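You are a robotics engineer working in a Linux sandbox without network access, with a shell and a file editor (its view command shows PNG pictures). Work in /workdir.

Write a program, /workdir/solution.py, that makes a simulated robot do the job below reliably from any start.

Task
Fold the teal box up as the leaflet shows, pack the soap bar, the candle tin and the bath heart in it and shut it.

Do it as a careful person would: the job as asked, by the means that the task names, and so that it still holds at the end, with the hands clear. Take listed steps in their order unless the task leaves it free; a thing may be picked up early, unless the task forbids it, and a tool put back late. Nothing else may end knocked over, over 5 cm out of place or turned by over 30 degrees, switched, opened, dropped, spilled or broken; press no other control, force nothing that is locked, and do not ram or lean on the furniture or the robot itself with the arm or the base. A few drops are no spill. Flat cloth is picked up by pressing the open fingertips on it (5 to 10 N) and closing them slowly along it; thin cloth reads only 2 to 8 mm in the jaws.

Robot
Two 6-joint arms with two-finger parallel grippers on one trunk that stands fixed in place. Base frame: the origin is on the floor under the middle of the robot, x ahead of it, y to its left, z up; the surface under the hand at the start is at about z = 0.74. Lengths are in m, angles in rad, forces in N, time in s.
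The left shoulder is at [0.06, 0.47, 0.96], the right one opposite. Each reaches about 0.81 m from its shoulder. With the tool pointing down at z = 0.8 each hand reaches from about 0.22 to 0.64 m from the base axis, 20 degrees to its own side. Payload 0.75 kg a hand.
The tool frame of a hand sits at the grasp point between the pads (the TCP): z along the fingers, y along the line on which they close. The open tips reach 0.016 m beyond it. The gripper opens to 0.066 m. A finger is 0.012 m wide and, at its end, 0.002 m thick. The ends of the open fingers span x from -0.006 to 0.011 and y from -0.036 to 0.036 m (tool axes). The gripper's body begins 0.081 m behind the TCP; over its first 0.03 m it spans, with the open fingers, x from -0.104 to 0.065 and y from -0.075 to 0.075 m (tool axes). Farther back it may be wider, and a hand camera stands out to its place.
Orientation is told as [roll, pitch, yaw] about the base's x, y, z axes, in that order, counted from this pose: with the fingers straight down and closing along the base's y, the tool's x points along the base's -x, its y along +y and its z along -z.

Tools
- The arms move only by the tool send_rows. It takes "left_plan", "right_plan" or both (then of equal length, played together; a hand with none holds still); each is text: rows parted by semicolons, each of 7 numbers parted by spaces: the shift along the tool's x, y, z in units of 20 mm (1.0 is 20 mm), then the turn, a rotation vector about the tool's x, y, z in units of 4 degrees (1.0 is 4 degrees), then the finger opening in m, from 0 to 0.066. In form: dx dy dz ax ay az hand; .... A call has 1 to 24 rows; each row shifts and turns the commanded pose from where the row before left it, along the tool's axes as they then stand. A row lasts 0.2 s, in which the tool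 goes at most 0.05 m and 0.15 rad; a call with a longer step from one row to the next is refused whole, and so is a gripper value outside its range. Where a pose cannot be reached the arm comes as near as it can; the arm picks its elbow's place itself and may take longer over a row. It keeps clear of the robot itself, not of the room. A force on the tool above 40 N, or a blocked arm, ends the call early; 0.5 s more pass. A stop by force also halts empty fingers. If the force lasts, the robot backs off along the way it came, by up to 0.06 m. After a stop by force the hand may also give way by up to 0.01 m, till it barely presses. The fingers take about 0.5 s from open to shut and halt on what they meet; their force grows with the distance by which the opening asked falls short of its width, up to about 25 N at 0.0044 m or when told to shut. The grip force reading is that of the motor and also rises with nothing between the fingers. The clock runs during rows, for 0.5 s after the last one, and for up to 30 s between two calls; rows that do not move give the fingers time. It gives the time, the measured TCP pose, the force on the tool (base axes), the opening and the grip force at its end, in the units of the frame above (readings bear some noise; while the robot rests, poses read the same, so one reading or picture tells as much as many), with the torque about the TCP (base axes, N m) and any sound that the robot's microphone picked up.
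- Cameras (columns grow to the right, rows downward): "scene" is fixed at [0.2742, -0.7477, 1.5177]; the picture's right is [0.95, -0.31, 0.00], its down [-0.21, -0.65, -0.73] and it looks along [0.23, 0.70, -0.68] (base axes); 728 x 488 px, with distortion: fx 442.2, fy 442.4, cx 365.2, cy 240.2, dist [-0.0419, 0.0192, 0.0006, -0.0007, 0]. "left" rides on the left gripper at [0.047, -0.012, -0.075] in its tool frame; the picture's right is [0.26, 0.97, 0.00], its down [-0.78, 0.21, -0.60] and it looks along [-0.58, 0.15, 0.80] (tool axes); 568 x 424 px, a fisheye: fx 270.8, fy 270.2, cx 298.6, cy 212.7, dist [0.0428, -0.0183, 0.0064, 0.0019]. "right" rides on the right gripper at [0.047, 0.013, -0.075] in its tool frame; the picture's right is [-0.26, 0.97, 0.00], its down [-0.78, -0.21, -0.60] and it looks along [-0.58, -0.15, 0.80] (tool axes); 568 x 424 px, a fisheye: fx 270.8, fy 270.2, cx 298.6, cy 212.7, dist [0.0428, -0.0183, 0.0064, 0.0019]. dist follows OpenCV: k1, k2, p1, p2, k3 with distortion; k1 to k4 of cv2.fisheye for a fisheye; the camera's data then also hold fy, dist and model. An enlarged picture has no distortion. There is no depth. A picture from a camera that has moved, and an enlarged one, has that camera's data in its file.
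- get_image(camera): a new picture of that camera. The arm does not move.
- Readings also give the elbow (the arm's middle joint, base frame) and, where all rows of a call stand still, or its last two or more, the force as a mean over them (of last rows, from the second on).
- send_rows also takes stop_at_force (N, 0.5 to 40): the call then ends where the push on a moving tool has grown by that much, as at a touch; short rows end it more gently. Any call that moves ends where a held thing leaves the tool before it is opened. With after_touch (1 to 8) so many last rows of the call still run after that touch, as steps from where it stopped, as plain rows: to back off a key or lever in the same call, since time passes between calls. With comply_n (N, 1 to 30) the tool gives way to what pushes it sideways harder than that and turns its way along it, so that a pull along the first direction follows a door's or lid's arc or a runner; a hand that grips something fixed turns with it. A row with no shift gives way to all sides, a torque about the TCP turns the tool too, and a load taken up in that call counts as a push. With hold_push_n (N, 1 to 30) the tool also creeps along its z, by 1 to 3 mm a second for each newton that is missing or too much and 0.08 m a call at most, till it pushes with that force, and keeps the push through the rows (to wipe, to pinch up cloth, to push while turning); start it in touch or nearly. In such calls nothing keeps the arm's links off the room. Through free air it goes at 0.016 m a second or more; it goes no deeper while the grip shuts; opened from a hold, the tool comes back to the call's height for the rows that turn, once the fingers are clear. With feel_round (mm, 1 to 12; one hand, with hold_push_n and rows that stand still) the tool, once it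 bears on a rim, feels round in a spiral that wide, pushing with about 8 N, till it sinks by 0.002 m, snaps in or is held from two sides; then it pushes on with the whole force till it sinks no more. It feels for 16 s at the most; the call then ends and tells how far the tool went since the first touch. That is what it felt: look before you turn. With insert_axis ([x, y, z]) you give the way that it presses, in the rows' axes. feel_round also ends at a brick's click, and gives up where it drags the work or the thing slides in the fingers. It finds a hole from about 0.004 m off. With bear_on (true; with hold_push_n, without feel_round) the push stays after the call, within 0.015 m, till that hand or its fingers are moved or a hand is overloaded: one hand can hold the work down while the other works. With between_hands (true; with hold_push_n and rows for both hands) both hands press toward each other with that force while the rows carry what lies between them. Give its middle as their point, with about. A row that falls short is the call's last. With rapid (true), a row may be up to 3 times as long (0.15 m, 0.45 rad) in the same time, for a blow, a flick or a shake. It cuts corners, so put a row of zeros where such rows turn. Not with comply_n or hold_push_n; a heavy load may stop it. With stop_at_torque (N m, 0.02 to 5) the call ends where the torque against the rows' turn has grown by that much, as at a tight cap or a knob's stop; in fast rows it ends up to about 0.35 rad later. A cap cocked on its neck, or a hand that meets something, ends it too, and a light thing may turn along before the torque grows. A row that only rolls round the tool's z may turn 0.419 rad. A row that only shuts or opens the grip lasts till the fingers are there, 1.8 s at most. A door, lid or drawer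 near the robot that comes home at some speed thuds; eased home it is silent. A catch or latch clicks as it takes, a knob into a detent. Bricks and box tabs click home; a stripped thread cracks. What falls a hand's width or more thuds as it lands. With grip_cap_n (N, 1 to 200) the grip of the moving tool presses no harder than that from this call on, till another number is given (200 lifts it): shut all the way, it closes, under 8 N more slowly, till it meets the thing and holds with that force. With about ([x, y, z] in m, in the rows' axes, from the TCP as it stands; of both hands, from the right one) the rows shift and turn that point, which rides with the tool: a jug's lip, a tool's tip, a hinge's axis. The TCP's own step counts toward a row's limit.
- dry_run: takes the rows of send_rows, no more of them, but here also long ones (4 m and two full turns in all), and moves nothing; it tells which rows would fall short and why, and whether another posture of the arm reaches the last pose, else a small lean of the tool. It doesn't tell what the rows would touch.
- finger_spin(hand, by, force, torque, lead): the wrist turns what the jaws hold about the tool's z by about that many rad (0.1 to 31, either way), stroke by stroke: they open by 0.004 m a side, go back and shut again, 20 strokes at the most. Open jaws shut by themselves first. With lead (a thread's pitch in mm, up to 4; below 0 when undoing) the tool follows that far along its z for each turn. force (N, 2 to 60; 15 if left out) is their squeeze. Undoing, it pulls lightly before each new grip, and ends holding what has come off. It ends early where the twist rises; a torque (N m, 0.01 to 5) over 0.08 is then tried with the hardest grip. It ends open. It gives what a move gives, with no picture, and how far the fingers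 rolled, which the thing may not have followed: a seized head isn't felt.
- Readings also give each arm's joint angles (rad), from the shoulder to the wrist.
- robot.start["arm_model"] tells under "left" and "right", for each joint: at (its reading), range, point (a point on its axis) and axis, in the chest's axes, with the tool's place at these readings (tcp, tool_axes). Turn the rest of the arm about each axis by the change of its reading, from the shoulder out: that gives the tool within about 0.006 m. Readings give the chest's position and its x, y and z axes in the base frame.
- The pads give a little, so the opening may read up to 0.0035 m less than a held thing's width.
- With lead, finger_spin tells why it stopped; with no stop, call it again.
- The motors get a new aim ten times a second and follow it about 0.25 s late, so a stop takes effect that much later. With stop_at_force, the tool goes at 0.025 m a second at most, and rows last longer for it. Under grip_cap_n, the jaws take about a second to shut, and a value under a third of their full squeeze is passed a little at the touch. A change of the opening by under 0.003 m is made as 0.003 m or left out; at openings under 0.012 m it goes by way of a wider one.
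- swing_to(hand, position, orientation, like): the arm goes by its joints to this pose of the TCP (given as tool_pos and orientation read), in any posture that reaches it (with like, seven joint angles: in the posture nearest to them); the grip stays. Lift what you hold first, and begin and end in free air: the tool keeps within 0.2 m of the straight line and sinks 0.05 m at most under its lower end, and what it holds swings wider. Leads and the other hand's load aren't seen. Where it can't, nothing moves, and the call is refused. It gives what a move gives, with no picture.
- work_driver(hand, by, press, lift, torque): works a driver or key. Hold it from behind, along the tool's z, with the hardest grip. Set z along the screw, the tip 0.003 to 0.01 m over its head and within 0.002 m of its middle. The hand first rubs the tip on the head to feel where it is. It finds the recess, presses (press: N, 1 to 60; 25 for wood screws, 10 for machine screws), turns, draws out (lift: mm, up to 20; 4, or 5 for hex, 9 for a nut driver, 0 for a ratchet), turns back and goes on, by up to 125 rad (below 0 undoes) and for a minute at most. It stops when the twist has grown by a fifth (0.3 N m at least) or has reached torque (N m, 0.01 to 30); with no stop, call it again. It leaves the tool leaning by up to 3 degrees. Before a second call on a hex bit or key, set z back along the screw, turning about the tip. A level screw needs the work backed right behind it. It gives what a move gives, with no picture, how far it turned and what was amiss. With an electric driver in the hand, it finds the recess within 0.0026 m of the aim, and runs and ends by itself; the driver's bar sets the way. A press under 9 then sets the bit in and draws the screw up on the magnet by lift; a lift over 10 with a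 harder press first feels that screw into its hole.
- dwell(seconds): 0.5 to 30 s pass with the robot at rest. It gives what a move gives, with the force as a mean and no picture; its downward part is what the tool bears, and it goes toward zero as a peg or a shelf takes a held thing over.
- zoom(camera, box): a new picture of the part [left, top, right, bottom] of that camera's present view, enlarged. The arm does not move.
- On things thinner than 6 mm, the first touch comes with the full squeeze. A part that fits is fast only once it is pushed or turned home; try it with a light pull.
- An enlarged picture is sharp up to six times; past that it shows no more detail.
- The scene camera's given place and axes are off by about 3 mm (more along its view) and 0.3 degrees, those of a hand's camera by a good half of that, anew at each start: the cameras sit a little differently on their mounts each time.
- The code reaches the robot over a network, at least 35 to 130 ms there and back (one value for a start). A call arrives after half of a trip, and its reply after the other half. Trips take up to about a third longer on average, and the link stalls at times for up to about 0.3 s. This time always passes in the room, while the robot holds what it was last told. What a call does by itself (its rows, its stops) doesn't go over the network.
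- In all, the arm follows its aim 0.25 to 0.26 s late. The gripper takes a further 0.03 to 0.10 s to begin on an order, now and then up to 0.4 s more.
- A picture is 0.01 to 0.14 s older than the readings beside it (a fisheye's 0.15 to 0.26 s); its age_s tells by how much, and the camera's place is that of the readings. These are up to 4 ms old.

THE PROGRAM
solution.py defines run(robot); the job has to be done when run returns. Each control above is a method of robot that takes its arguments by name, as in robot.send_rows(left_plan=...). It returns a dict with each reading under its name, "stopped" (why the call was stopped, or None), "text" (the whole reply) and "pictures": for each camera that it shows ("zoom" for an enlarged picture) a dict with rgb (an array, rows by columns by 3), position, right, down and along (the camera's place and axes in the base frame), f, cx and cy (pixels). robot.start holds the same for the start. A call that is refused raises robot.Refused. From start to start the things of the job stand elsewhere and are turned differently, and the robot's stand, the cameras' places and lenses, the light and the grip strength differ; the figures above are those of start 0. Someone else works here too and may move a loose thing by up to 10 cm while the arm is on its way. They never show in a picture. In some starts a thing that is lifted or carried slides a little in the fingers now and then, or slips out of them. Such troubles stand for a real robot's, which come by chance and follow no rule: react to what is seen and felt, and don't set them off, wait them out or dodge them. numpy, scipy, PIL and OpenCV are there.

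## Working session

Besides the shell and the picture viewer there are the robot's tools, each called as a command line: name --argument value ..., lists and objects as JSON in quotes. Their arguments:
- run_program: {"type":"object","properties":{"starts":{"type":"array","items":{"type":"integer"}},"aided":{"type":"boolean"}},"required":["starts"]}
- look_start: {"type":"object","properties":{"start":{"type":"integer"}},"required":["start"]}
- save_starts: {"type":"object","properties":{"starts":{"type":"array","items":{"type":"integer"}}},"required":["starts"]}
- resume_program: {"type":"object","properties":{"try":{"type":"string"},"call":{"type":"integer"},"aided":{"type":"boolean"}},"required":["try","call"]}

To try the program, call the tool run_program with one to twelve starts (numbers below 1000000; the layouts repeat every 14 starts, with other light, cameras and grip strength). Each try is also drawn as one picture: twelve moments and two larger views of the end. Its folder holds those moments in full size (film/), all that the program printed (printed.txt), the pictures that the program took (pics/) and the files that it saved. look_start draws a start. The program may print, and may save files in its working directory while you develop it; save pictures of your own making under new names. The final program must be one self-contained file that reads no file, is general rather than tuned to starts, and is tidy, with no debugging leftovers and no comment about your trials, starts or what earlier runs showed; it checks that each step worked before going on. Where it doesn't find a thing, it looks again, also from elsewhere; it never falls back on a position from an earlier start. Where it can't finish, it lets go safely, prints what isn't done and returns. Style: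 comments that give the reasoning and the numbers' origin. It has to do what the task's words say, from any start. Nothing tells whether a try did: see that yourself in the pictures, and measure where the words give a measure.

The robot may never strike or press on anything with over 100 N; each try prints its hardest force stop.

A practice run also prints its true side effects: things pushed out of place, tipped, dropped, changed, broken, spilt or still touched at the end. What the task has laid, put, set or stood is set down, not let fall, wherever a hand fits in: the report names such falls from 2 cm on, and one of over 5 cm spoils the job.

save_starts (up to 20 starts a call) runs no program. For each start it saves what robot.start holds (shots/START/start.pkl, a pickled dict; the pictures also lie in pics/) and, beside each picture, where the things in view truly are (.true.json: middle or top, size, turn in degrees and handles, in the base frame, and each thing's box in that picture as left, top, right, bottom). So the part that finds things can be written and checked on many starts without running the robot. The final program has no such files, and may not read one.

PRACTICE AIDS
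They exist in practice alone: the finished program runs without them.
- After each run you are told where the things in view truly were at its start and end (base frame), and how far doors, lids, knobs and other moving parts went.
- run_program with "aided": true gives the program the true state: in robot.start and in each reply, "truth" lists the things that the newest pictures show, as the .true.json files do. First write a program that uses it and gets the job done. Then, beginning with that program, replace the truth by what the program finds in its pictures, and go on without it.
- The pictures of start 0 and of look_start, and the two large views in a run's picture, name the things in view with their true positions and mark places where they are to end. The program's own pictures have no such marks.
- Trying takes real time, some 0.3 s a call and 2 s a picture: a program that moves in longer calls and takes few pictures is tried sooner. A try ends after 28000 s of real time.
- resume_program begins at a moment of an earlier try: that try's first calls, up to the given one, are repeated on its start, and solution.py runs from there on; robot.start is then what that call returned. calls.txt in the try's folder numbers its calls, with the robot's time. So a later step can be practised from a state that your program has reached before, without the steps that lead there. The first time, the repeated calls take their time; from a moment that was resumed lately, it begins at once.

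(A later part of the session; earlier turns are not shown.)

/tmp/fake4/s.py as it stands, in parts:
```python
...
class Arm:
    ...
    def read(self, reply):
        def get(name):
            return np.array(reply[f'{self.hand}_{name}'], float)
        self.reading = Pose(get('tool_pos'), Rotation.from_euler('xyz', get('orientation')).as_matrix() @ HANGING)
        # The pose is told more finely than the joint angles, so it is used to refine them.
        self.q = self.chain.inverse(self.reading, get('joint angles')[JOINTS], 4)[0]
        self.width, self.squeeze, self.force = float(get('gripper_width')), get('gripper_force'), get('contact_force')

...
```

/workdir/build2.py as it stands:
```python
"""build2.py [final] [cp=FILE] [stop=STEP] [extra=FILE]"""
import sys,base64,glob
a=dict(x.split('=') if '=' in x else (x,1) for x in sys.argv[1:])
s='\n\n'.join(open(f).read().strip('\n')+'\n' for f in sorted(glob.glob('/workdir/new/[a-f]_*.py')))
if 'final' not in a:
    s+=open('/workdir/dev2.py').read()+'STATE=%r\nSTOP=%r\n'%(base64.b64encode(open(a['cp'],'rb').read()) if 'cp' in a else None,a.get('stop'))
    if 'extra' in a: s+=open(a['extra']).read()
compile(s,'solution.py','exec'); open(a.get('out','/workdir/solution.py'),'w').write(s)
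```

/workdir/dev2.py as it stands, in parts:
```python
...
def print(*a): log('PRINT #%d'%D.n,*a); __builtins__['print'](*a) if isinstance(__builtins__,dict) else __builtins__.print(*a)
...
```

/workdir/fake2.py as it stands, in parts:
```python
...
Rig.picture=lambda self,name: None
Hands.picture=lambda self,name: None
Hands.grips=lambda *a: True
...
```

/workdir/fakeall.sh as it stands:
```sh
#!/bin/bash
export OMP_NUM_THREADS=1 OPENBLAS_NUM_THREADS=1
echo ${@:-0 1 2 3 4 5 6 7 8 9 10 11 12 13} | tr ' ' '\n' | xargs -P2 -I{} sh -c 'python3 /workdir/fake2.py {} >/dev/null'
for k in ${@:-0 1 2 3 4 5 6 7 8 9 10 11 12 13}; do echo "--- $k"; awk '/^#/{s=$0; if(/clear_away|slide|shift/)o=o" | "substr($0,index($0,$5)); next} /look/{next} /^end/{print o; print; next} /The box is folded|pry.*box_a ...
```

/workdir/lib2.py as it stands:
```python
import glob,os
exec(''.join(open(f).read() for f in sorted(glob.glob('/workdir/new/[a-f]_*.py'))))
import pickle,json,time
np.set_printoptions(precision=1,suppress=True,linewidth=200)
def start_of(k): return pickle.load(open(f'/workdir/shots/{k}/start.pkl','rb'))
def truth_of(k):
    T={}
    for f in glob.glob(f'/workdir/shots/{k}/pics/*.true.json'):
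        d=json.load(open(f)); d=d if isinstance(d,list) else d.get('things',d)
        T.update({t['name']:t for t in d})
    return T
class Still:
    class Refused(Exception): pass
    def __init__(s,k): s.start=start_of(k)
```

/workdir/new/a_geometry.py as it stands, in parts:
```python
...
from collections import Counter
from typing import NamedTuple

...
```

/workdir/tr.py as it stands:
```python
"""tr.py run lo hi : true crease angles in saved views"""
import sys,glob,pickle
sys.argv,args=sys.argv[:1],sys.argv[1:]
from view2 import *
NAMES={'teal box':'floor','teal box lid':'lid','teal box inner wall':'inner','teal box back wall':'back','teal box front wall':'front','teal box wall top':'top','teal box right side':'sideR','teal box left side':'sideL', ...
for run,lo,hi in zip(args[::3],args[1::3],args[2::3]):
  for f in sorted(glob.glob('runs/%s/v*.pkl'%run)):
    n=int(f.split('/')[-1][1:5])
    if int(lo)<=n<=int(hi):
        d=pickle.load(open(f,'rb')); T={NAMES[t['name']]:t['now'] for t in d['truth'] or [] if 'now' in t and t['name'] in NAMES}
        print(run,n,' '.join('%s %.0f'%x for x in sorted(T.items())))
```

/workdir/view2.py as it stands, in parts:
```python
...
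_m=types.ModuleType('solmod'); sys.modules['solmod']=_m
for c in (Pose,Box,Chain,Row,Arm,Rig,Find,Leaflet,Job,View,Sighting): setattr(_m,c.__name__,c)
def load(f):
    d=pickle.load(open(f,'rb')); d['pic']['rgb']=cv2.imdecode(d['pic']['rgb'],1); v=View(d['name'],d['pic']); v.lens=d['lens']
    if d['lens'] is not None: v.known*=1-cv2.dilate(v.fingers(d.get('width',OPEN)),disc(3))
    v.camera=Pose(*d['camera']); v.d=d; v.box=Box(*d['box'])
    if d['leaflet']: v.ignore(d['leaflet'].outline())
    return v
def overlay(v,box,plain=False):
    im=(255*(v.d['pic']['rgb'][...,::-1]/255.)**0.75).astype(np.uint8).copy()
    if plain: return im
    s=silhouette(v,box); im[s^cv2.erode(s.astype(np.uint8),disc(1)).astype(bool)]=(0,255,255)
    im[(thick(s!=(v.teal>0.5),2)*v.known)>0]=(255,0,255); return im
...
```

```bash
cd /workdir && sed -i 's/^from typing import NamedTuple/from functools import partial\nfrom typing import NamedTuple/' new/a_geometry.py && sed -i 's/^Hands.picture=lambda self,name: None/Hands.picture=lambda self,name: types.SimpleNamespace(hide=lambda *a:None)/' fake2.py && sed -i 's/Job,View,Sighting)/Job,View,Sighting,Place)/' view2.py && time ./fakeall.sh 5 3 10 12
```

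```text
--- 5
#1 fold the sideL clear_away soap bar >   plan carry:1694 l stand=-0.69
#1 fold the sideL clear_away soap bar >   drag soap bar [232. 289.] [302. 289.]
#151 roll the front wall fold_front >   plan roll_front:1451 l other_arm=0.04
 | clear_away soap bar | clear_away soap bar | clear_away candle tin | slide [345.  15. 180.] | slide [380.  -5. 186.]
end #312 686 s {('fold the sideL', 'preparing'): 4}
--- 3
#130 roll the front wall fold_front >   plan roll_front:1451 r other_arm=0.04
 | clear_away bath heart | slide [350. -15.   0.] | slide [385. -15.   0.]
end #293 647 s {}
--- 10
#145 roll the front wall fold_front >   plan roll_front:1451 l other_arm=0.04
#270 pack the bath heart  >   plan carry:1694 l stretched_arm=0.00 shoulder=-0.69 gifts=0.19 box=0.14
#270 pack the bath heart  >   drag bath heart [655. 305.] [620.4 325. ]
 | clear_away soap bar | clear_away candle tin | slide [350.  15. 180.] | slide [385.  15. 180.]
end #312 672 s {('fold the sideL', 'preparing'): 3}
--- 12
#142 roll the front wall fold_front >   plan roll_front:1451 l other_arm=0.04
 | clear_away candle tin | clear_away bath heart | slide [350.  15. 180.] | slide [385.  15. 180.]
end #305 656 s {('fold the sideL', 'preparing'): 3}
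real	0m33.017s
user	1m4.292s
sys	0m0.469s
```

```bash
cd /workdir && python3 build2.py
```

```text
(no output)
```

run_program --starts '[15,17,19,20,21,27]' --aided true

```text
start 15: the program ran to its end; ended at 942 s after 500 calls; force stops 0; side effects: none; picture: runs/061_start15/film.png
truly, at the start (base frame, m): teal box middle [0.387, 0.162, 0.741], turned -168.0 degrees; soap bar middle [0.552, 0.415, 0.752], turned 126.0 degrees; teal box inside top [0.387, 0.16, 0.743], turned -168.0 degrees; candle tin middle [0.442, -0.313, 0.753], turned 90.0 degrees; bath heart middle [0.461, 0.416, 0.751], turned -27.0 degrees; teal box right back ear middle [0.302, 0.024, 0.741], turned to 0.0 degrees (shut 90.0, open 0.0); teal box right side middle [0.277, 0.138, 0.741], turned to 0.0 degrees (shut 90.0, open 0.0); teal box right lid wing middle [0.337, -0.087, 0.741], turned to 0.0 degrees (shut 90.0, open 0.0); teal box back wall middle [0.412, 0.047, 0.741], turned to -0.0 degrees (shut 90.0, open 0.0); teal box lid middle [0.436, -0.062, 0.741], turned to 0.0 degrees (shut 90.0, open 0.0); teal box inner wall middle [0.35, 0.332, 0.741], turned to 0.0 degrees (shut 90.0, open 0.0); teal box wall top middle [0.356, 0.304, 0.741], turned to -0.0 degrees (shut 90.0, open 0.0); teal box front wall middle [0.362, 0.276, 0.741], turned to -0.0 degrees (shut 90.0, open 0.0); teal box left front ear middle [0.471, 0.3, 0.741], turned to -0.0 degrees (shut 90.0, open 0.0); teal box right front ear middle [0.252, 0.253, 0.741], turned to -0.0 degrees (shut 90.0, open 0.0); teal box left back ear middle [0.521, 0.071, 0.741], turned to 0.0 degrees (shut 90.0, open 0.0)
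truly, at the end (base frame, m): teal box middle [0.371, 0.051, 0.741], turned 177.0 degrees; teal box wall top middle [0.376, 0.139, 0.792], turned to 94.2 degrees (shut 90.0, open 0.0); teal box lid flap middle [0.376, 0.131, 0.785], turned to 90.2 degrees (shut 90.0, open 0.0); teal box front wall middle [0.377, 0.143, 0.767], turned to 89.5 degrees (shut 90.0, open 0.0); teal box lid middle [0.371, 0.043, 0.799], turned to 88.2 degrees (shut 90.0, open 0.0); teal box right side middle [0.285, 0.056, 0.767], turned to 89.9 degrees (shut 90.0, open 0.0); teal box left side middle [0.458, 0.046, 0.767], turned to 89.9 degrees (shut 90.0, open 0.0); teal box back wall middle [0.366, -0.042, 0.767], turned to 87.2 degrees (shut 90.0, open 0.0); leaflet middle [0.739, 0.032, 0.873], turned -78.0 degrees
truly, parts that move: teal box right back ear turns from 90 (shut) to 0 (open) degrees: 0 at the start, -69.2 to 172 on the way, 89.4 at the end; teal box right side turns from 90 (shut) to 0 (open) degrees: 0 at the start, 0 to 158.1 on the way, 89.9 at the end; teal box right lid wing turns from 90 (shut) to 0 (open) degrees: 0 at the start, 0 to 172 on the way, 89.2 at the end; teal box back wall turns from 90 (shut) to 0 (open) degrees: -0 at the start, -0.1 to 90.5 on the way, 87.2 at the end; teal box lid turns from 90 (shut) to 0 (open) degrees: 0 at the start, -0.1 to 90.6 on the way, 88.2 at the end; teal box inner wall turns from 90 (shut) to 0 (open) degrees: 0 at the start, -0.1 to 109.6 on the way, 85 at the end; teal box wall top turns from 90 (shut) to 0 (open) degrees: -0 at the start, -0.2 to 94.2 on the way, 94.2 at the end; teal box front wall turns from 90 (shut) to 0 (open) degrees: -0 at the start, -0.1 to 91.1 on the way, 89.5 at the end
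Backing off: a finger came down on the bath heart.
The box is folded, packed and shut.

start 17: the program ran to its end; ended at 394 s after 182 calls; force stops 0; side effects: none; picture: runs/061_start17/film.png
truly, at the start (base frame, m): teal box middle [0.386, -0.167, 0.741], turned 14.0 degrees; soap bar middle [0.598, 0.287, 0.752], turned -10.0 degrees; teal box inside top [0.385, -0.165, 0.743], turned 14.0 degrees; candle tin middle [0.446, -0.468, 0.753], turned 71.0 degrees; bath heart middle [0.282, 0.26, 0.751], turned 35.0 degrees; teal box left front ear middle [0.306, -0.309, 0.741], turned to -0.0 degrees (shut 90.0, open 0.0); teal box left side middle [0.277, -0.195, 0.741], turned to 0.0 degrees (shut 90.0, open 0.0); teal box front wall middle [0.415, -0.281, 0.741], turned to -0.0 degrees (shut 90.0, open 0.0); teal box wall top middle [0.422, -0.309, 0.741], turned to -0.0 degrees (shut 90.0, open 0.0); teal box lid flap middle [0.302, 0.159, 0.741], turned to 0.0 degrees (shut 90.0, open 0.0); teal box inner wall middle [0.429, -0.336, 0.741], turned to 0.0 degrees (shut 90.0, open 0.0); teal box lid middle [0.329, 0.055, 0.741], turned to 0.0 degrees (shut 90.0, open 0.0); teal box right lid wing middle [0.427, 0.084, 0.741], turned to 0.0 degrees (shut 90.0, open 0.0); teal box left lid wing middle [0.229, 0.033, 0.741], turned to 0.0 degrees (shut 90.0, open 0.0); teal box right front ear middle [0.523, -0.253, 0.741], turned to -0.0 degrees (shut 90.0, open 0.0); teal box right side middle [0.494, -0.139, 0.741], turned to 0.0 degrees (shut 90.0, open 0.0)
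truly, at the end (base frame, m): teal box middle [0.361, -0.007, 0.742], turned -2.0 degrees; soap bar middle [0.598, 0.287, 0.752], turned -10.0 degrees; teal box inside top [0.361, -0.006, 0.743], turned -2.0 degrees; candle tin middle [0.446, -0.468, 0.753], turned 71.0 degrees; bath heart middle [0.549, 0.387, 0.751], turned 33.0 degrees; teal box inner wall middle [0.357, -0.182, 0.742], turned to -0.0 degrees (shut 90.0, open 0.0); teal box lid flap middle [0.37, 0.329, 0.742], turned to 0.1 degrees (shut 90.0, open 0.0); teal box lid middle [0.367, 0.222, 0.741], turned to -0.0 degrees (shut 90.0, open 0.0); teal box wall top middle [0.357, -0.153, 0.742], turned to 0.0 degrees (shut 90.0, open 0.0); teal box front wall middle [0.358, -0.125, 0.742], turned to 0.0 degrees (shut 90.0, open 0.0); teal box left lid wing middle [0.265, 0.228, 0.742], turned to 0.1 degrees (shut 90.0, open 0.0); teal box right lid wing middle [0.469, 0.222, 0.742], turned to 0.1 degrees (shut 90.0, open 0.0); teal box right front ear middle [0.47, -0.128, 0.745], turned to 0.0 degrees (shut 90.0, open 0.0); teal box left front ear middle [0.246, -0.122, 0.742], turned to 0.0 degrees (shut 90.0, open 0.0); teal box back wall middle [0.364, 0.11, 0.741], turned to -0.0 degrees (shut 90.0, open 0.0); teal box left back ear middle [0.252, 0.112, 0.742], turned to 0.0 degrees (shut 90.0, open 0.0)
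truly, parts that move: teal box left front ear turns from 90 (shut) to 0 (open) degrees: -0 at the start, -0 to -0 on the way, 0 at the end; teal box left side turns from 90 (shut) to 0 (open) degrees: 0 at the start, 0 to 0 on the way, 0 at the end; teal box front wall turns from 90 (shut) to 0 (open) degrees: -0 at the start, -0 to 0.1 on the way, 0 at the end; teal box wall top turns from 90 (shut) to 0 (open) degrees: -0 at the start, -0 to -0 on the way, 0 at the end; teal box lid flap turns from 90 (shut) to 0 (open) degrees: 0 at the start, 0 to 0.1 on the way, 0.1 at the end; teal box inner wall turns from 90 (shut) to 0 (open) degrees: 0 at the start, 0 to 0 on the way, -0 at the end; teal box lid turns from 90 (shut) to 0 (open) degrees: 0 at the start, -0.1 to 0 on the way, -0 at the end; teal box right lid wing turns from 90 (shut) to 0 (open) degrees: 0 at the start, 0 to 0.1 on the way, 0.1 at the end
Giving up: could not fold the sideR.
Not done: fold the sideR, fold the sideL, fold the back earR, fold the back earL, fold the front earR, fold the front earL, roll the front wall, fold the wingL, fold the wingR, fold the flap, raise the back wall, pack the soap bar, pack the candle tin, pack the bath heart, shut the lid

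start 19: the program ran to its end; ended at 1005 s after 543 calls; force stops 1, the hardest at 42 N; side effects: none; picture: runs/061_start19/film.png
truly, at the start (base frame, m): teal box middle [0.282, 0.0, 0.741], turned 153.0 degrees; soap bar middle [0.231, 0.29, 0.752], turned -63.0 degrees; teal box inside top [0.281, -0.002, 0.743], turned 153.0 degrees; candle tin middle [0.378, -0.512, 0.753], turned 132.0 degrees; bath heart middle [0.402, 0.317, 0.751], turned 137.0 degrees; teal box left side middle [0.381, -0.052, 0.741], turned to 0.0 degrees (shut 90.0, open 0.0); teal box left back ear middle [0.327, -0.155, 0.741], turned to 0.0 degrees (shut 90.0, open 0.0); teal box back wall middle [0.227, -0.104, 0.741], turned to -0.0 degrees (shut 90.0, open 0.0); teal box wall top middle [0.349, 0.129, 0.741], turned to -0.0 degrees (shut 90.0, open 0.0); teal box inner wall middle [0.362, 0.155, 0.741], turned to -0.0 degrees (shut 90.0, open 0.0); teal box front wall middle [0.336, 0.104, 0.741], turned to -0.0 degrees (shut 90.0, open 0.0); teal box right front ear middle [0.236, 0.156, 0.741], turned to -0.0 degrees (shut 90.0, open 0.0); teal box left front ear middle [0.435, 0.052, 0.741], turned to -0.0 degrees (shut 90.0, open 0.0); teal box left lid wing middle [0.265, -0.254, 0.741], turned to 0.0 degrees (shut 90.0, open 0.0); teal box lid middle [0.176, -0.204, 0.741], turned to 0.0 degrees (shut 90.0, open 0.0); teal box right side middle [0.182, 0.051, 0.741], turned to 0.0 degrees (shut 90.0, open 0.0)
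truly, at the end (base frame, m): teal box wall top middle [0.37, 0.122, 0.792], turned to 94.1 degrees (shut 90.0, open 0.0); teal box front wall middle [0.37, 0.126, 0.767], turned to 89.5 degrees (shut 90.0, open 0.0); teal box lid flap middle [0.37, 0.114, 0.769], turned to 86.5 degrees (shut 90.0, open 0.0); teal box inner wall middle [0.37, 0.118, 0.767], turned to 85.1 degrees (shut 90.0, open 0.0); teal box lid middle [0.373, 0.027, 0.791], turned to 93.2 degrees (shut 90.0, open 0.0); teal box right lid wing middle [0.29, 0.027, 0.771], turned to 88.0 degrees (shut 90.0, open 0.0); teal box right side middle [0.286, 0.031, 0.767], turned to 90.1 degrees (shut 90.0, open 0.0); teal box left side middle [0.459, 0.036, 0.767], turned to 90.6 degrees (shut 90.0, open 0.0); leaflet middle [0.62, 0.036, 0.873], turned -80.0 degrees; teal box back wall middle [0.375, -0.059, 0.767], turned to 87.6 degrees (shut 90.0, open 0.0)
truly, parts that move: teal box left side turns from 90 (shut) to 0 (open) degrees: 0 at the start, 0 to 158.1 on the way, 90.6 at the end; teal box left back ear turns from 90 (shut) to 0 (open) degrees: 0 at the start, -69 to 164.9 on the way, 89.5 at the end; teal box back wall turns from 90 (shut) to 0 (open) degrees: -0 at the start, -0.7 to 90.5 on the way, 87.6 at the end; teal box wall top turns from 90 (shut) to 0 (open) degrees: -0 at the start, -0 to 97.7 on the way, 94.1 at the end; teal box inner wall turns from 90 (shut) to 0 (open) degrees: -0 at the start, -0 to 109.2 on the way, 85.1 at the end; teal box front wall turns from 90 (shut) to 0 (open) degrees: -0 at the start, -0.1 to 90.9 on the way, 89.5 at the end; teal box right front ear turns from 90 (shut) to 0 (open) degrees: -0 at the start, -69.8 to 172 on the way, 89.6 at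 the end; teal box left front ear turns from 90 (shut) to 0 (open) degrees: -0 at the start, -69 to 172 on the way, 89.6 at the end
Backing off: stopped in row 5 (right hand): the force on the tool passed its limit at 42 N (the readings are from after the stop); the commanded pose is now the measured one.
Backing off: the box is not where it was.
The box is folded, packed and shut.

start 20: the program ran to its end; ended at 1205 s after 593 calls; force stops 1, the hardest at 45 N; side effects: none; picture: runs/061_start20/film.png
truly, at the start (base frame, m): teal box middle [0.327, 0.05, 0.741], turned 176.0 degrees; soap bar middle [0.234, 0.406, 0.752], turned -56.0 degrees; teal box inside top [0.327, 0.049, 0.743], turned 176.0 degrees; candle tin middle [0.408, -0.341, 0.753], turned 153.0 degrees; bath heart middle [0.516, 0.257, 0.751], turned -151.0 degrees; teal box back wall middle [0.318, -0.067, 0.741], turned to -0.0 degrees (shut 90.0, open 0.0); teal box right back ear middle [0.207, -0.058, 0.741], turned to 0.0 degrees (shut 90.0, open 0.0); teal box right side middle [0.215, 0.058, 0.741], turned to 0.0 degrees (shut 90.0, open 0.0); teal box lid middle [0.311, -0.178, 0.741], turned to 0.0 degrees (shut 90.0, open 0.0); teal box left back ear middle [0.43, -0.074, 0.741], turned to 0.0 degrees (shut 90.0, open 0.0); teal box right lid wing middle [0.209, -0.174, 0.741], turned to 0.0 degrees (shut 90.0, open 0.0); teal box inner wall middle [0.339, 0.225, 0.741], turned to 0.0 degrees (shut 90.0, open 0.0); teal box left side middle [0.439, 0.043, 0.741], turned to 0.0 degrees (shut 90.0, open 0.0); teal box wall top middle [0.337, 0.196, 0.741], turned to -0.0 degrees (shut 90.0, open 0.0); teal box left lid wing middle [0.412, -0.189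, 0.741], turned to 0.0 degrees (shut 90.0, open 0.0); teal box left front ear middle [0.447, 0.16, 0.741], turned to -0.0 degrees (shut 90.0, open 0.0)
truly, at the end (base frame, m): teal box middle [0.387, 0.027, 0.741], turned 171.0 degrees; soap bar middle [0.234, 0.406, 0.752], turned -56.0 degrees; teal box inside top [0.387, 0.026, 0.743], turned 171.0 degrees; candle tin middle [0.547, -0.379, 0.753], turned 153.0 degrees; bath heart middle [0.531, 0.285, 0.751], turned -151.0 degrees; teal box lid flap middle [0.347, -0.215, 0.916], turned to 65.7 degrees (shut 90.0, open 0.0); teal box wall top middle [0.402, 0.115, 0.792], turned to 93.7 degrees (shut 90.0, open 0.0); teal box front wall middle [0.402, 0.118, 0.767], turned to 89.5 degrees (shut 90.0, open 0.0); teal box inner wall middle [0.401, 0.111, 0.767], turned to 85.5 degrees (shut 90.0, open 0.0); teal box right side middle [0.303, 0.041, 0.767], turned to 91.4 degrees (shut 90.0, open 0.0); teal box left lid wing middle [0.439, -0.164, 0.852], turned to 90.2 degrees (shut 90.0, open 0.0); teal box lid middle [0.356, -0.162, 0.835], turned to 6.3 degrees (shut 90.0, open 0.0); teal box left side middle [0.472, 0.013, 0.767], turned to 91.5 degrees (shut 90.0, open 0.0); teal box right lid wing middle [0.277, -0.137, 0.852], turned to 89.8 degrees (shut 90.0, open 0.0); teal box right back ear middle [0.317, -0.049, 0.766], turned to 92.7 degrees (shut 90.0, open 0.0); teal box left back ear middle [0.429, -0.07, 0.766], turned to 88.9 degrees (shut 90.0, open 0.0)
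truly, parts that move: teal box back wall turns from 90 (shut) to 0 (open) degrees: -0 at the start, -1.5 to 45.1 on the way, 39.1 at the end; teal box right back ear turns from 90 (shut) to 0 (open) degrees: 0 at the start, -71.8 to 172 on the way, 92.7 at the end; teal box right side turns from 90 (shut) to 0 (open) degrees: 0 at the start, 0 to 158.9 on the way, 91.4 at the end; teal box lid turns from 90 (shut) to 0 (open) degrees: 0 at the start, -1.4 to 19.3 on the way, 6.3 at the end; teal box left back ear turns from 90 (shut) to 0 (open) degrees: 0 at the start, -73.7 to 167.9 on the way, 88.9 at the end; teal box right lid wing turns from 90 (shut) to 0 (open) degrees: 0 at the start, 0 to 172 on the way, 89.8 at the end; teal box inner wall turns from 90 (shut) to 0 (open) degrees: 0 at the start, -0.1 to 109.7 on the way, 85.5 at the end; teal box left side turns from 90 (shut) to 0 (open) degrees: 0 at the start, 0 to 159.5 on the way, 91.5 at the end
Backing off: stopped in row 10 (left hand): the force on the tool passed its limit at 45 N (the readings are from after the stop); the commanded pose is now the measured one.
Backing off: the soap bar is not where it was.
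Backing off: the soap bar is not where it was.
Backing off: the soap bar is not where it was.
Backing off: the soap bar is not where it was.
Backing off: the soap bar is not where it was.
Backing off: the soap bar is not where it was.
Backing off: the soap bar is not where it was.
Giving up: could not pack the soap bar.
Not done: pack the soap bar, pack the candle tin, pack the bath heart, shut the lid

start 21: the program ran to its end; ended at 1032 s after 517 calls; force stops 0; side effects: none; picture: runs/061_start21/film.png
truly, at the start (base frame, m): teal box middle [0.377, 0.031, 0.741], turned 171.0 degrees; soap bar middle [0.629, 0.256, 0.752], turned -62.0 degrees; teal box inside top [0.377, 0.03, 0.743], turned 171.0 degrees; candle tin middle [0.544, -0.276, 0.753], turned -43.0 degrees; bath heart middle [0.403, 0.335, 0.751], turned -8.0 degrees; teal box inner wall middle [0.404, 0.204, 0.741], turned to 0.0 degrees (shut 90.0, open 0.0); teal box wall top middle [0.4, 0.176, 0.741], turned to -0.0 degrees (shut 90.0, open 0.0); teal box front wall middle [0.395, 0.147, 0.741], turned to -0.0 degrees (shut 90.0, open 0.0); teal box left front ear middle [0.506, 0.13, 0.741], turned to -0.0 degrees (shut 90.0, open 0.0); teal box right front ear middle [0.285, 0.165, 0.741], turned to -0.0 degrees (shut 90.0, open 0.0); teal box right back ear middle [0.249, -0.067, 0.741], turned to 0.0 degrees (shut 90.0, open 0.0); teal box back wall middle [0.36, -0.085, 0.741], turned to -0.0 degrees (shut 90.0, open 0.0); teal box right side middle [0.267, 0.048, 0.741], turned to 0.0 degrees (shut 90.0, open 0.0); teal box left side middle [0.488, 0.014, 0.741], turned to 0.0 degrees (shut 90.0, open 0.0); teal box right lid wing middle [0.241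, -0.183, 0.741], turned to 0.0 degrees (shut 90.0, open 0.0); teal box lid middle [0.343, -0.195, 0.741], turned to 0.0 degrees (shut 90.0, open 0.0)
truly, at the end (base frame, m): teal box wall top middle [0.372, 0.151, 0.792], turned to 94.6 degrees (shut 90.0, open 0.0); teal box front wall middle [0.372, 0.155, 0.767], turned to 89.5 degrees (shut 90.0, open 0.0); teal box lid flap middle [0.372, 0.143, 0.769], turned to 86.4 degrees (shut 90.0, open 0.0); teal box inner wall middle [0.372, 0.147, 0.767], turned to 84.6 degrees (shut 90.0, open 0.0); teal box lid middle [0.374, 0.056, 0.791], turned to 93.3 degrees (shut 90.0, open 0.0); teal box right side middle [0.288, 0.061, 0.767], turned to 90.4 degrees (shut 90.0, open 0.0); teal box left side middle [0.46, 0.065, 0.767], turned to 91.4 degrees (shut 90.0, open 0.0); teal box back wall middle [0.376, -0.03, 0.767], turned to 87.6 degrees (shut 90.0, open 0.0)
truly, parts that move: teal box inner wall turns from 90 (shut) to 0 (open) degrees: 0 at the start, 0 to 109.5 on the way, 84.6 at the end; teal box wall top turns from 90 (shut) to 0 (open) degrees: -0 at the start, -0.5 to 98.3 on the way, 94.6 at the end; teal box front wall turns from 90 (shut) to 0 (open) degrees: -0 at the start, -0.1 to 90.8 on the way, 89.5 at the end; teal box left front ear turns from 90 (shut) to 0 (open) degrees: -0 at the start, -73.5 to 172 on the way, 89.6 at the end; teal box right front ear turns from 90 (shut) to 0 (open) degrees: -0 at the start, -73.2 to 172 on the way, 89.6 at the end; teal box right back ear turns from 90 (shut) to 0 (open) degrees: 0 at the start, -73.2 to 172 on the way, 89.6 at the end; teal box back wall turns from 90 (shut) to 0 (open) degrees: -0 at the start, -1.5 to 90.5 on the way, 87.6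 at the end; teal box right side turns from 90 (shut) to 0 (open) degrees: 0 at the start, 0 to 159.3 on the way, 90.4 at the end
The box is folded, packed and shut.

start 27: the program ran to its end; ended at 964 s after 512 calls; force stops 0; side effects: none; picture: runs/061_start27/film.png
truly, at the start (base frame, m): teal box middle [0.351, 0.048, 0.741], turned 158.0 degrees; soap bar middle [0.324, 0.281, 0.752], turned -140.0 degrees; teal box inside top [0.35, 0.046, 0.743], turned 158.0 degrees; candle tin middle [0.549, -0.397, 0.753], turned 53.0 degrees; bath heart middle [0.379, 0.409, 0.751], turned -101.0 degrees; teal box back wall middle [0.306, -0.061, 0.741], turned to -0.0 degrees (shut 90.0, open 0.0); teal box left back ear middle [0.41, -0.102, 0.741], turned to 0.0 degrees (shut 90.0, open 0.0); teal box lid middle [0.264, -0.164, 0.741], turned to 0.0 degrees (shut 90.0, open 0.0); teal box left side middle [0.455, 0.006, 0.741], turned to 0.0 degrees (shut 90.0, open 0.0); teal box left lid wing middle [0.357, -0.206, 0.741], turned to 0.0 degrees (shut 90.0, open 0.0); teal box right back ear middle [0.203, -0.018, 0.741], turned to 0.0 degrees (shut 90.0, open 0.0); teal box right lid wing middle [0.168, -0.129, 0.741], turned to 0.0 degrees (shut 90.0, open 0.0); teal box right side middle [0.247, 0.09, 0.741], turned to 0.0 degrees (shut 90.0, open 0.0); teal box inner wall middle [0.417, 0.21, 0.741], turned to 0.0 degrees (shut 90.0, open 0.0); teal box wall top middle [0.406, 0.183, 0.741], turned to -0.0 degrees (shut 90.0, open 0.0); teal box lid flap middle [0.224, -0.264, 0.741], turned to 0.0 degrees (shut 90.0, open 0.0)
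truly, at the end (base frame, m): teal box wall top middle [0.382, 0.127, 0.792], turned to 93.9 degrees (shut 90.0, open 0.0); teal box front wall middle [0.382, 0.13, 0.767], turned to 89.5 degrees (shut 90.0, open 0.0); teal box inner wall middle [0.382, 0.123, 0.767], turned to 85.3 degrees (shut 90.0, open 0.0); teal box lid flap middle [0.382, 0.119, 0.767], turned to 86.0 degrees (shut 90.0, open 0.0); teal box lid middle [0.379, 0.031, 0.79], turned to 93.7 degrees (shut 90.0, open 0.0); teal box right side middle [0.292, 0.041, 0.767], turned to 89.9 degrees (shut 90.0, open 0.0); teal box left side middle [0.465, 0.035, 0.767], turned to 91.1 degrees (shut 90.0, open 0.0); teal box back wall middle [0.376, -0.054, 0.767], turned to 87.6 degrees (shut 90.0, open 0.0); leaflet middle [0.654, 0.009, 0.873], turned -98.0 degrees
truly, parts that move: teal box back wall turns from 90 (shut) to 0 (open) degrees: -0 at the start, -1 to 90.5 on the way, 87.6 at the end; teal box left back ear turns from 90 (shut) to 0 (open) degrees: 0 at the start, -74.6 to 170.3 on the way, 89.5 at the end; teal box lid turns from 90 (shut) to 0 (open) degrees: 0 at the start, -0.1 to 93.7 on the way, 93.7 at the end; teal box left side turns from 90 (shut) to 0 (open) degrees: 0 at the start, 0 to 159.8 on the way, 91.1 at the end; teal box left lid wing turns from 90 (shut) to 0 (open) degrees: 0 at the start, 0 to 172 on the way, 89.9 at the end; teal box right back ear turns from 90 (shut) to 0 (open) degrees: 0 at the start, -74.2 to 172 on the way, 89.9 at the end; teal box right lid wing turns from 90 (shut) to 0 (open) degrees: 0 at the start, 0 to 172 on the way, 89.5 at the end; teal box right side turns from 90 (shut) to 0 (open) degrees: 0 at the start, 0 to 159.6 on the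 way, 89.9 at the end
Backing off: the box is not where it was.
Backing off: the box is not where it was.
The box is folded, packed and shut.
```

```bash
cd /workdir && ./S 061_start17 | cut -c1-170; ./S 061_start20 | cut -c1-200 | awk 'NR<30 || NR%6==0'; ./S 061_start15 | cut -c1-200 | tail -9
```

```text
--- 061_start17
#0 ¦ leaflet 627,-16,0 ¦ (384,-170,14.7) e(-2,-3,0.3) candle(446,-471)e3 soap(595,280)e8 bath(275,260)e7
#26 sideR  bath heart ¦ (384,-169,14.5) e(-1,-2,0.1) candle(446,-471)e3 soap(596,282)e5 bath(544,388)e5
#44 sideR slide [350. -15.  -0.] ¦ (364,-43,6.0) e(-1,-4,0.0)
#56 sideR slide [350. -15.   0.] ¦ (356,-14,2.6) e(-1,-4,0.1)
#65 sideR ¦ (348,-11,3.9) e(-2,-5,0.5) sR 9
#77 sideR ¦ (347,-11,4.4) e(-1,-3,-0.1) sR 20 feR -6/0 beR -7/0
#91 sideR ¦ (344,-14,4.7) e(-1,-4,-0.0) sR 27 feR -9/0 beR -11/0
#105 sideR ¦ (342,-14,5.3) e(-1,-4,-0.0) sR 27 feR -9/0 beR -10/0
#119 sideR slide [350. -15.  -0.] ¦ (353,-17,3.0) e(-1,-4,0.1) sR 14
#128 sideR ¦ (349,-19,4.0) e(-2,-3,-0.1) sR 27 feR -11/0 beR -10/0
#142 sideR ¦ (347,-21,4.3) e(-1,-4,0.0) sR 10 feR -2/0 beR -2/0
#156 sideR ¦ (344,-23,5.1) e(-1,-4,0.0) sR 10 feR -3/0 beR -2/0
#170 sideR slide [350. -15.  -0.] ¦ (360,-11,-1.4) e(-1,-4,0.0) ¦ #180 Giving up: could not fold the sideR. ¦ #182 Not done: fold the sideR, fold the sideL, fold the back
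--- 061_start20
#0 ¦ leaflet 566,-84,-5 ¦ (323,52,176.3) e(-3,2,0.3) bath(516,254)e3 candle(407,-338)e4
#26 sideL find_gifts ¦ (323,51,176.2) e(-4,0,0.2) bath(515,250)e7 candle(407,-338)e3 soap(230,405)e4
#36 sideL  candle tin ¦ (324,51,176.2) e(-3,1,0.2) bath(516,254)e3 soap(230,405)e4 candle(548,-375)e4
#56 sideL  bath heart ¦ (322,52,176.5) e(-5,1,0.5) soap(230,405)e4 candle(548,-375)e4 bath(529,281)e4
#74 sideL slide [350.  15. 180.] ¦ (349,20,177.3) e(-3,2,0.4)
#84 sideL ¦ (347,19,176.9) e(-3,2,0.2) sL 10
#96 sideL ¦ (343,18,175.5) e(-3,1,0.4) sL 27 feL -11/0 beL -12/0
#110 sideL ¦ (341,19,175.2) e(-3,1,0.3) sL 11 feL -2/0 beL -1/0
#124 sideL slide [350.  15. 180.] ¦ (354,17,178.7) e(-4,2,0.5)
#134 sideL ¦ (348,17,176.3) e(-3,2,0.3) sL 28 feL -9/0 beL -10/0
#148 sideL ¦ (345,19,175.8) e(-3,1,0.2) sL 28 feL -8/0 beL -10/0
#162 sideL ¦ (342,20,175.8) e(-3,2,0.4) sL 8 feL -0/0 beL 0/0
#176 sideL ¦ (336,19,172.1) e(-3,1,0.3) sL 93/92 feL -40/-39 beL -39/-39
#193 sideR slide [385.  15. 180.] ¦ (381,16,177.0) e(-3,2,0.3)
#203 sideR slide [385.  15. 180.] ¦ (387,18,178.0) e(-4,2,0.4)
#213 sideR ¦ (390,20,177.7) e(-3,1,0.2) sR 12/16
#225 sideR ¦ (389,23,178.8) e(-3,2,0.3) sR 94/93 feR -40/-39 beR -40/-39
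#242 back earL ¦ (380,23,180.1) e(-4,2,0.4) beL 89
#257 back earR ¦ (385,22,179.3) e(-3,2,0.2) beR 93
#272 front earL ¦ (373,15,179.7) e(-3,1,0.2) feL 90/89
#287 front earR ¦ (380,15,179.6) e(-3,1,0.2) feR 95/93
#302 roll front wall front ¦ #311 stopped in row 10 (left hand): the force on the tool passed its limit at 45 N  ¦ (385,11,181.8) e(-3,1,0.4) top 11/0 inner -5/7
#316 roll front wall front ¦ (387,7,180.9) e(-2,1,0.3) top 5/0 inner 16/22 sR 96
#329 roll front wall front ¦ plan roll_front:1451 l other_arm=0.04 ¦ (383,1,180.0) e(-3,-0,0.4) front 90/90 top 62/81 inner 95/98 feR 98/90
#358 wingR ¦ (384,3,179.9) e(-3,0,0.3) wR 13/19
#372 wingR ¦ (380,10,182.5) e(-3,1,0.5) wR 92/90
#385 wingL ¦ (379,10,181.6) e(-3,1,0.1) wL 13/8
#397 wingL ¦ (386,10,172.6) e(-2,1,0.3) wL 41/46
#410 wingL ¦ (388,13,170.1) e(-3,1,0.3) wL 90/90
#479 pack soap bar find_gifts ¦ (384,25,170.4) e(-3,-1,-0.1) candle(547,-374)e5 bath(532,281)e4 soap(230,405)e4
#530 pack soap bar find_gifts ¦ (384,24,170.5) e(-3,-1,-0.1) candle(547,-374)e5 bath(531,280)e5 soap(230,404)e4
#581 pack soap bar find_gifts ¦ (385,25,170.4) e(-2,0,-0.1) candle(547,-374)e5 bath(531,281)e4 soap(230,404)e5 ¦ #591 Giving up: could not pack the soap bar. ¦ #593 Not done: pack the soap bar, pack t
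#350 flap ¦ (381,46,-183.8) e(3,5,0.8) flap 72/78
#361 raise back wall back ¦ (377,45,-183.7) e(1,1,0.6) back 13 lid 1/3
#374 raise back wall back ¦ (377,53,-184.0) e(5,4,0.1) back 37 lid 5/6
#386 pack soap bar ¦ (373,51,-182.9) e(1,2,1.2) candle(550,-379)e5 bath(437,468)e8 soap(408,26)e3
#406 pack candle tin ¦ (373,49,-183.5) e(1,0,0.7) bath(437,468)e8 soap(408,24)e4 candle(327,28)e1
#426 pack bath heart ¦ (372,51,-183.0) e(-0,3,1.1) flap 68/74 soap(407,26)e2 candle(326,30)e1 bath(375,78)e4
#444 pack bath heart ¦ plan carry:1694 l gifts=-0.70 ¦ plan carry:1703 l gifts=-0.93 box_at_fingers=0.07 ¦ #449 a finger came down on the bath heart. ¦ (371,49,-183.5) e(-2,0,0.6)
#454 pack bath heart ¦ plan carry:1694 l gifts=-0.93 box_at_fingers=-0.04 ¦ (371,50,-183.5) e(-1,2,0.6) wL 96/89 soap(406,25)e3 candle(325,29)e3 bath(368,91)e2
#473 shut lid shut ¦ (372,50,-182.8) e(1,-0,0.7) back 91 lid 86/88 flap 95/90 wL 96/89 ¦ #500 The box is folded, packed and shut. ¦ end #500 942 s {('fold the sideL', 'preparing'): 4, 'fold the sideR'
```

```bash
cd /workdir && ./MM 061_start17 pry 150 | head -50
```

```text
#68 pry l [111 60 8] e[1 0 1] F[0 -1 1] w 65.5 q0 sR 0
#69 pry l [112 59 5] e[2 -1 0] F[-3 2 0] w 65.5 q0 sR 0
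#70 pry l [111 58 4] e[1 -2 0] F[5 -5 1] w 65.8 q0 sR 0
#71 pry l [111 59 4] e[1 -1 2] F[1 -4 24] w 65.5 q0 sR 0
#72 pry l [110 59 4] e[3 0 2] F[6 -5 25] w 59.5 q16 sR 0
#73 pry l [101 64 19] e[0 4 -1] F[7 -7 23] w 50.9 q0 sR 5
#74 pry l [101 66 86] e[-4 6 -6] F[0 -1 -2] w 66.0 q0 sR 5
```

```bash
cd /workdir && ./M 061_start17 77 91 170 | grep -v "cpu\|wrongness\|travel\|park"; python3 view2.py 3 500 run=061_start17 76 77 90
```

```text
== look #77 135s (348,-11,3.9) w0.000 e(-2,-5,0.5) sR 9
== #77 fold the sideR 
#81 sweep:1338 | l [110 41 6] e[-2 1 2] F[-6 4 8] w 66.0 q0 | r [-44 -50 6] e[1 0 0] F[-1 0 1] w 0.0 q26 sR 5
#82 sweep:1339 | l [114 38 6] e[2 -2 3] F[-4 5 6] w 66.0 q0 | r [-44 -51 4] e[1 -1 1] F[0 -2 23] w 0.0 q26 sR 5
#83 sweep:1340 | l [-7 43 9] e[-28 0 -20] F[1 -1 1] w 66.0 q0 sR 7
#85 sweep:1351 | l [75 42 73] e[0 2 -8] F[0 0 -1] w 66.0 q0 sR 7 feR 0 beR 0
#86 let_up:1212 | r [-45 -49 83] e[-1 2 -2] F[0 0 -2] w 0.0 q26 sR 7 feR 0 beR 0
== look #91 172s (347,-11,4.4) w0.000 e(-1,-3,-0.1) sR 20 feR -6/0 beR -7/0
== #91 fold the sideR 
```

View /workdir/pics/s.png

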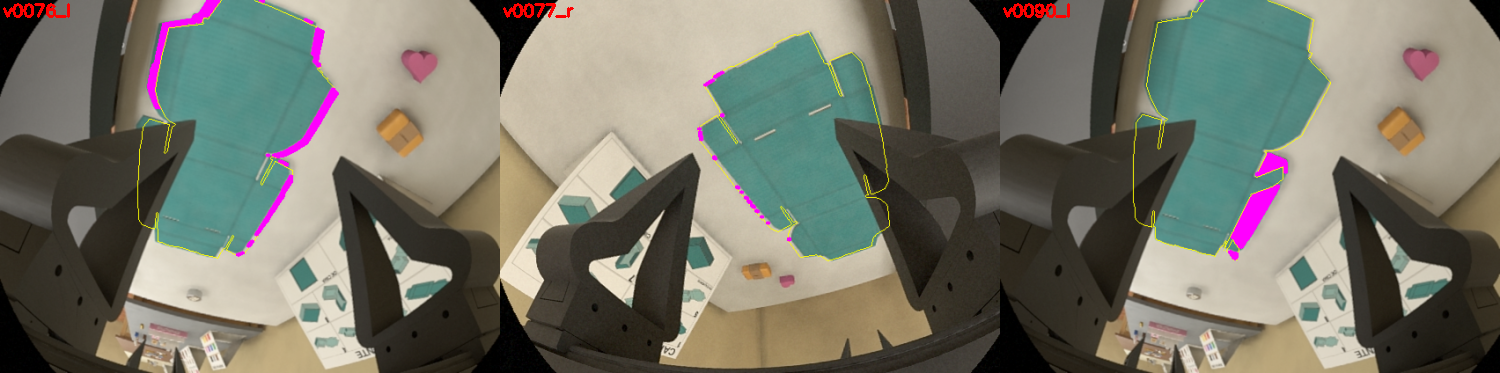

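```bash
cd /workdir && cat > t_pry.py <<'E'
import re,glob,sys
for run in sorted(glob.glob('runs/%s*/moves.txt'%sys.argv[1])):
    L=open(run).read().split('\n'); out=[]
    P=[l for l in L if re.match(r'#\d+ pry',l) or 'look #' in l]
    grp=[]
    for l in P:
        if 'look #' in l:
            if len(grp)>=7:
                g=lambda l:re.search(r'w ([\d.]+) sq (-?\d+)',l).groups()
                ez=re.search(r'err \[ *(-?\d+) +(-?\d+) +(-?\d+)\]',grp[-4]).group(3)
                t=re.findall(r'(\w+) (-?\d+)(?= |$)',grp[-1].split('sq')[1])[-1]; t0=grp[0].split()[-1]; tp=grp[-2].split()[-1]
                (w1,q1),(w2,q2)=g(grp[-3]),g(grp[-2])
                out.append('%s %s>%s>%s q%s/%s dw%.0f'%(t[0],t0,tp,t[1],q1,q2,float(w1)-float(w2)))
            grp=[]
        else: grp.append(l)
    print(run.split('/')[1][4:].replace('start',''),' | '.join(out))
E
python3 t_pry.py 06
```

```text
0 sL 0>6>6 q12/0 dw8 | sL 6>46>20 q15/7 dw3 | sR 0>41>17 q16/6 dw4 | inner -0>16>16 q13/0 dw10 | wR 0>45>19 q19/8 dw3 | wL 0>4>4 q19/0 dw10 | wL 4>48>21 q12/4 dw3 | flap 0>44>19 q15/7 dw3
10 sL 0>8>8 q17/0 dw11 | sR 0>7>7 q13/0 dw9 | sR 7>48>21 q11/4 dw3 | inner -0>41>18 q16/5 dw6
11 sR 0>39>16 q16/7 dw7 | sL 0>40>16 q17/9 dw3 | inner 0>16>16 q20/0 dw10 | wL 0>43>18 q16/9 dw3 | wR 0>11>11 q16/0 dw11 | flap 0>44>18 q16/6 dw3
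12 sL 0>39>16 q14/7 dw3 | sR 0>9>9 q17/0 dw9 | sR 9>51>23 q18/6 dw4 | inner 0>38>15 q17/3 dw5 | wR 0>43>18 q17/8 dw3 | wL 0>9>9 q18/0 dw8 | flap 0>42>18 q16/3 dw6
5 sL 0>5>5 q13/0 dw9 | sL 5>44>19 q9/4 dw3
9 sL 0>40>16 q14/7 dw3 | sR 0>40>16 q9/4 dw2 | inner -0>34>12 q17/0 dw7 | wR 0>44>19 q13/5 dw3 | wL 0>42>17 q17/6 dw4 | flap 0>41>17 q7/1 dw2
15 sL 0>41>16 q15/6 dw3 | sR 0>40>16 q12/6 dw3 | sR 16>57>26 q2/0 dw3 | sR 26>70>34 q6/0 dw6 | inner 0>17>17 q18/0 dw14 | wR 0>44>19 q13/6 dw3 | wL 0>43>18 q14/7 dw3 | flap 0>43>18 q11/5 dw3
17 sR 0>5>5 q16/0 dw9
19 sL 0>4>4 q15/0 dw9 | sL 4>43>18 q18/6 dw6 | sR 0>42>17 q14/7 dw3 | inner 0>35>14 q12/0 dw6 | wR 0>43>18 q11/4 dw3 | wL 0>4>4 q18/0 dw11 | wL 4>47>20 q18/4 dw6 | flap 0>44>19 q13/6 dw3
20 sL 0>7>7 q16/0 dw9 | sR 0>40>16 q20/7 dw4 | inner 7>49>22 q20/0 dw6 | wR 0>44>19 q16/8 dw4 | wL 0>8>8 q16/0 dw11 | flap 0>43>18 q16/6 dw3
21 sL 0>12>12 q10/0 dw7 | sR 0>40>16 q12/6 dw3 | sR 16>57>27 q8/0 dw4 | inner 0>16>16 q10/0 dw9 | wR 0>9>9 q15/0 dw9 | wR 10>54>25 q13/2 dw4 | wL 0>4>4 q15/0 dw12 | wL 4>43>18 q17/2 dw8 | flap 0>43>18 q12/5 dw3
27 sL 0>40>16 q16/8 dw3 | sR 0>41>17 q15/10 dw3 | sR 17>24>24 q14/0 dw9 | sR 24>47>24 q11/9 dw0 | sR 24>64>30 q4/0 dw4 | inner -0>17>17 q14/0 dw9 | wR 0>43>18 q14/5 dw3 | wL 0>42>18 q19/7 dw4 | flap 0>44>19 q16/7 dw3
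```

```bash
cd /workdir && ./M 061_start15 486 500 190 | grep -v "cpu\|wrongness\|travel\|park"; echo; ./M 061_start20 305 312 150 | grep -v "cpu\|wrongness\|travel\|park"; grep -B3 "passed its limit" runs/061_start19/moves.txt | cut -c1-150 | head -5; grep -h "wrongness" runs/061_start{19,27}/log.txt; python3 tr.py 061_start15 486 500 2>/dev/null | head -20; grep -n "is not where" runs/061_start20/log.txt | head -2
```

```text
#486 shut:1607 | r [-4 110 38] e[3 -2 -2] F[-2 -1 2] w 0.0 q18 back 90 lid 62 flap 74
#487 shut:1609 | r [1 91 38] e[-1 2 -2] F[-2 -3 2] w 0.0 q19 back 90 lid 62 flap 74
#488 shut:1611 | l [-1 -68 91] e[1 1 -4] F[3 -2 -2] w 52.0 q0 back 90 lid 71 flap 75
#489 shut:1611 | l [0 -48 87] e[-1 -3 1] F[-2 4 0] w 52.2 q2 back 90 lid 70 flap 113
#490 shut:1611 | l [0 -47 81] e[0 -5 3] F[-2 2 2] w 52.4 q1 back 90 lid 72 flap 116
#491 shut:1611 | l [0 -50 71] e[0 -4 3] F[0 4 2] w 52.4 q1 back 90 lid 78 flap 114
#492 shut:1616 | l [1 -62 55] e[-1 1 -4] F[-2 2 1] w 52.0 q0 back 90 lid 89 flap 91
#493 shut:1616 | l [1 -63 53] e[-1 2 -2] F[0 0 24] w 52.2 q1 back 90 lid 90 flap 90
#495 let_up:1212 | l [1 -63 129] e[0 0 -4] F[0 0 -2] w 52.0 q0 back 89 lid 90 flap 90
#496 shut:1620 | r [-3 126 34] e[3 -3 -5] F[1 2 -2] w 0.0 q17 back 87 lid 88 flap 90
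== look #500 942s (372,50,-182.8) w0.000 e(1,-0,0.7) back 91 lid 86/88 flap 95/90 wL 96/89
== PRINT #500 The box is folded, packed and shut.
== end #500 942 s {('fold the sideL', 'preparing'): 4, 'fold the sideR': 4, 'fold the flap': 3, 'pack the bath heart': 3}

#305 pry:1297 | l [0 -170 8] e[0 0 1] F[0 0 1] w 64.0 q0 top -0 inner 0
#306 pry:1297 | l [-1 -170 4] e[1 0 0] F[-3 2 1] w 64.0 q0 top -0 inner 0
#307 pry:1297 | l [-1 -170 3] e[1 -1 0] F[1 0 1] w 64.0 q0 top -0 inner 0
#308 pry:1299 | l [0 -171 1] e[0 1 0] F[0 -4 26] w 63.3 q0 top -0 inner 0
#309 pry:1301 | l [0 -172 1] e[0 4 -1] F[-3 7 32] w 56.7 q16 top 1 inner -0
 #311 stop: stopped in row 10 (left hand): the force on the tool passed its limit at 45 N (the readings are from after the stop); the commande
#311 pry:1303 | l [1 -162 21] e[0 0 0] F[2 -2 -1] w 56.7 q0 top 0 inner 7
== PRINT #311 Backing off: stopped in row 10 (left hand): the force on the tool passed its limit at 45 N (the readings are from after the stop); the c
#312 back_off:2052 | l [0 -164 23] e[1 2 2] F[2 0 7] w 64.8 q0 | r [22 301 246] e[0 -2 4] F[-2 -2 -2] w 64.0 q0 top 0 inner 7
#169 pry:1297 | r uvz [111  74   4] err [-1  1  0] F [0 0 1] w 66.0 sq 0 sR 0
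#170 pry:1297 | r uvz [108  76   2] err [ 1 -1 -1] F [ 1  3 -1] w 66.0 sq 0 sR 0
#171 pry:1299 | r uvz [111  77   1] err [-1 -2  0] F [ 0 -3 27] w 65.0 sq 0 sR 0
   #172 stop: stopped in row 5 (right hand): the force on the tool passed its limit at 42 N (the readings are from after the stop); the commande
#172 pry:1301 | r uvz [111  77   1] err [0 0 0] F [1 0 0] w 57.6 sq 0 sR 0
   #445 wrongness 0.013 set_down:1740
   #391 wrongness 0.076 set_down:1740
   #414 wrongness 0.013 set_down:1740
061_start15 499 beR 89 feL 90 feR 90 flap 90 front 90 inner 85 lid 88 sideL 90 sideR 90 top 94 wingL 89 wingR 89
061_start15 500 beR 89 feL 90 feR 90 flap 90 front 90 inner 85 lid 88 sideL 90 sideR 90 top 94 wingL 89 wingR 89
74:PRINT #474 Backing off: the soap bar is not where it was.
82:PRINT #491 Backing off: the soap bar is not where it was.
```

```bash
cd /workdir && ls runs/061_start20/v047[0-9]* runs/061_start27/v0391* runs/061_start27/v0414* runs/061_start15/v0499* runs/061_start15/v0500*; cat > t10.py <<'E'
from view2 import *
import glob
ims=[]
for f,p in [(glob.glob('runs/061_start20/v0474*')[0],1),(glob.glob('runs/061_start27/v0391*')[0],0),(glob.glob('runs/061_start27/v0414*')[0],0)]:
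    v=load(f); ims.append(overlay(v,v.box,p))
cv2.imwrite('pics/s.png',np.hstack(ims))
E
python3 t10.py; ls runs/061_start15/film | tail -4; grep -h "#39[01] \|#38[5-9] " runs/061_start27/moves.txt | cut -c1-170
```

```text
runs/061_start15/v0499_l.pkl
runs/061_start15/v0500_r.pkl
runs/061_start20/v0471_l.pkl
runs/061_start20/v0472_r.pkl
runs/061_start20/v0474_l.pkl
runs/061_start20/v0478_l.pkl
runs/061_start20/v0479_r.pkl
runs/061_start27/v0391_l.pkl
runs/061_start27/v0414_l.pkl
08_601s.png
09_704s.png
10_829s.png
11_942s.png
#385 carry:1707 | l uvz [ -89 -288   36] err [-1 -2 -1] F [0 0 1] w 65.8 sq 0
#386 carry:1710 | l uvz [ -90 -289   15] err [ 0 -1  0] F [1 0 1] w 65.8 sq 0
#387 carry:1710 | l uvz [ -90 -289    4] err [-1 -1  0] F [1 0 1] w 65.8 sq 0
#388 carry:1713 | l uvz [ -92 -289    4] err [ 2 -1  0] F [-2  1  5] w 49.7 sq 10
#389 set_down:1733 | l uvz [ -90 -290   76] err [ 0  1 -6] F [ 0 -1 -3] w 49.7 sq 10
#390 travel:1194 | l uvz [-31  21  76] err [-2  1 -6] F [-3  5 -1] w 49.7 sq 10
==    #391 wrongness 0.076 set_down:1740
```

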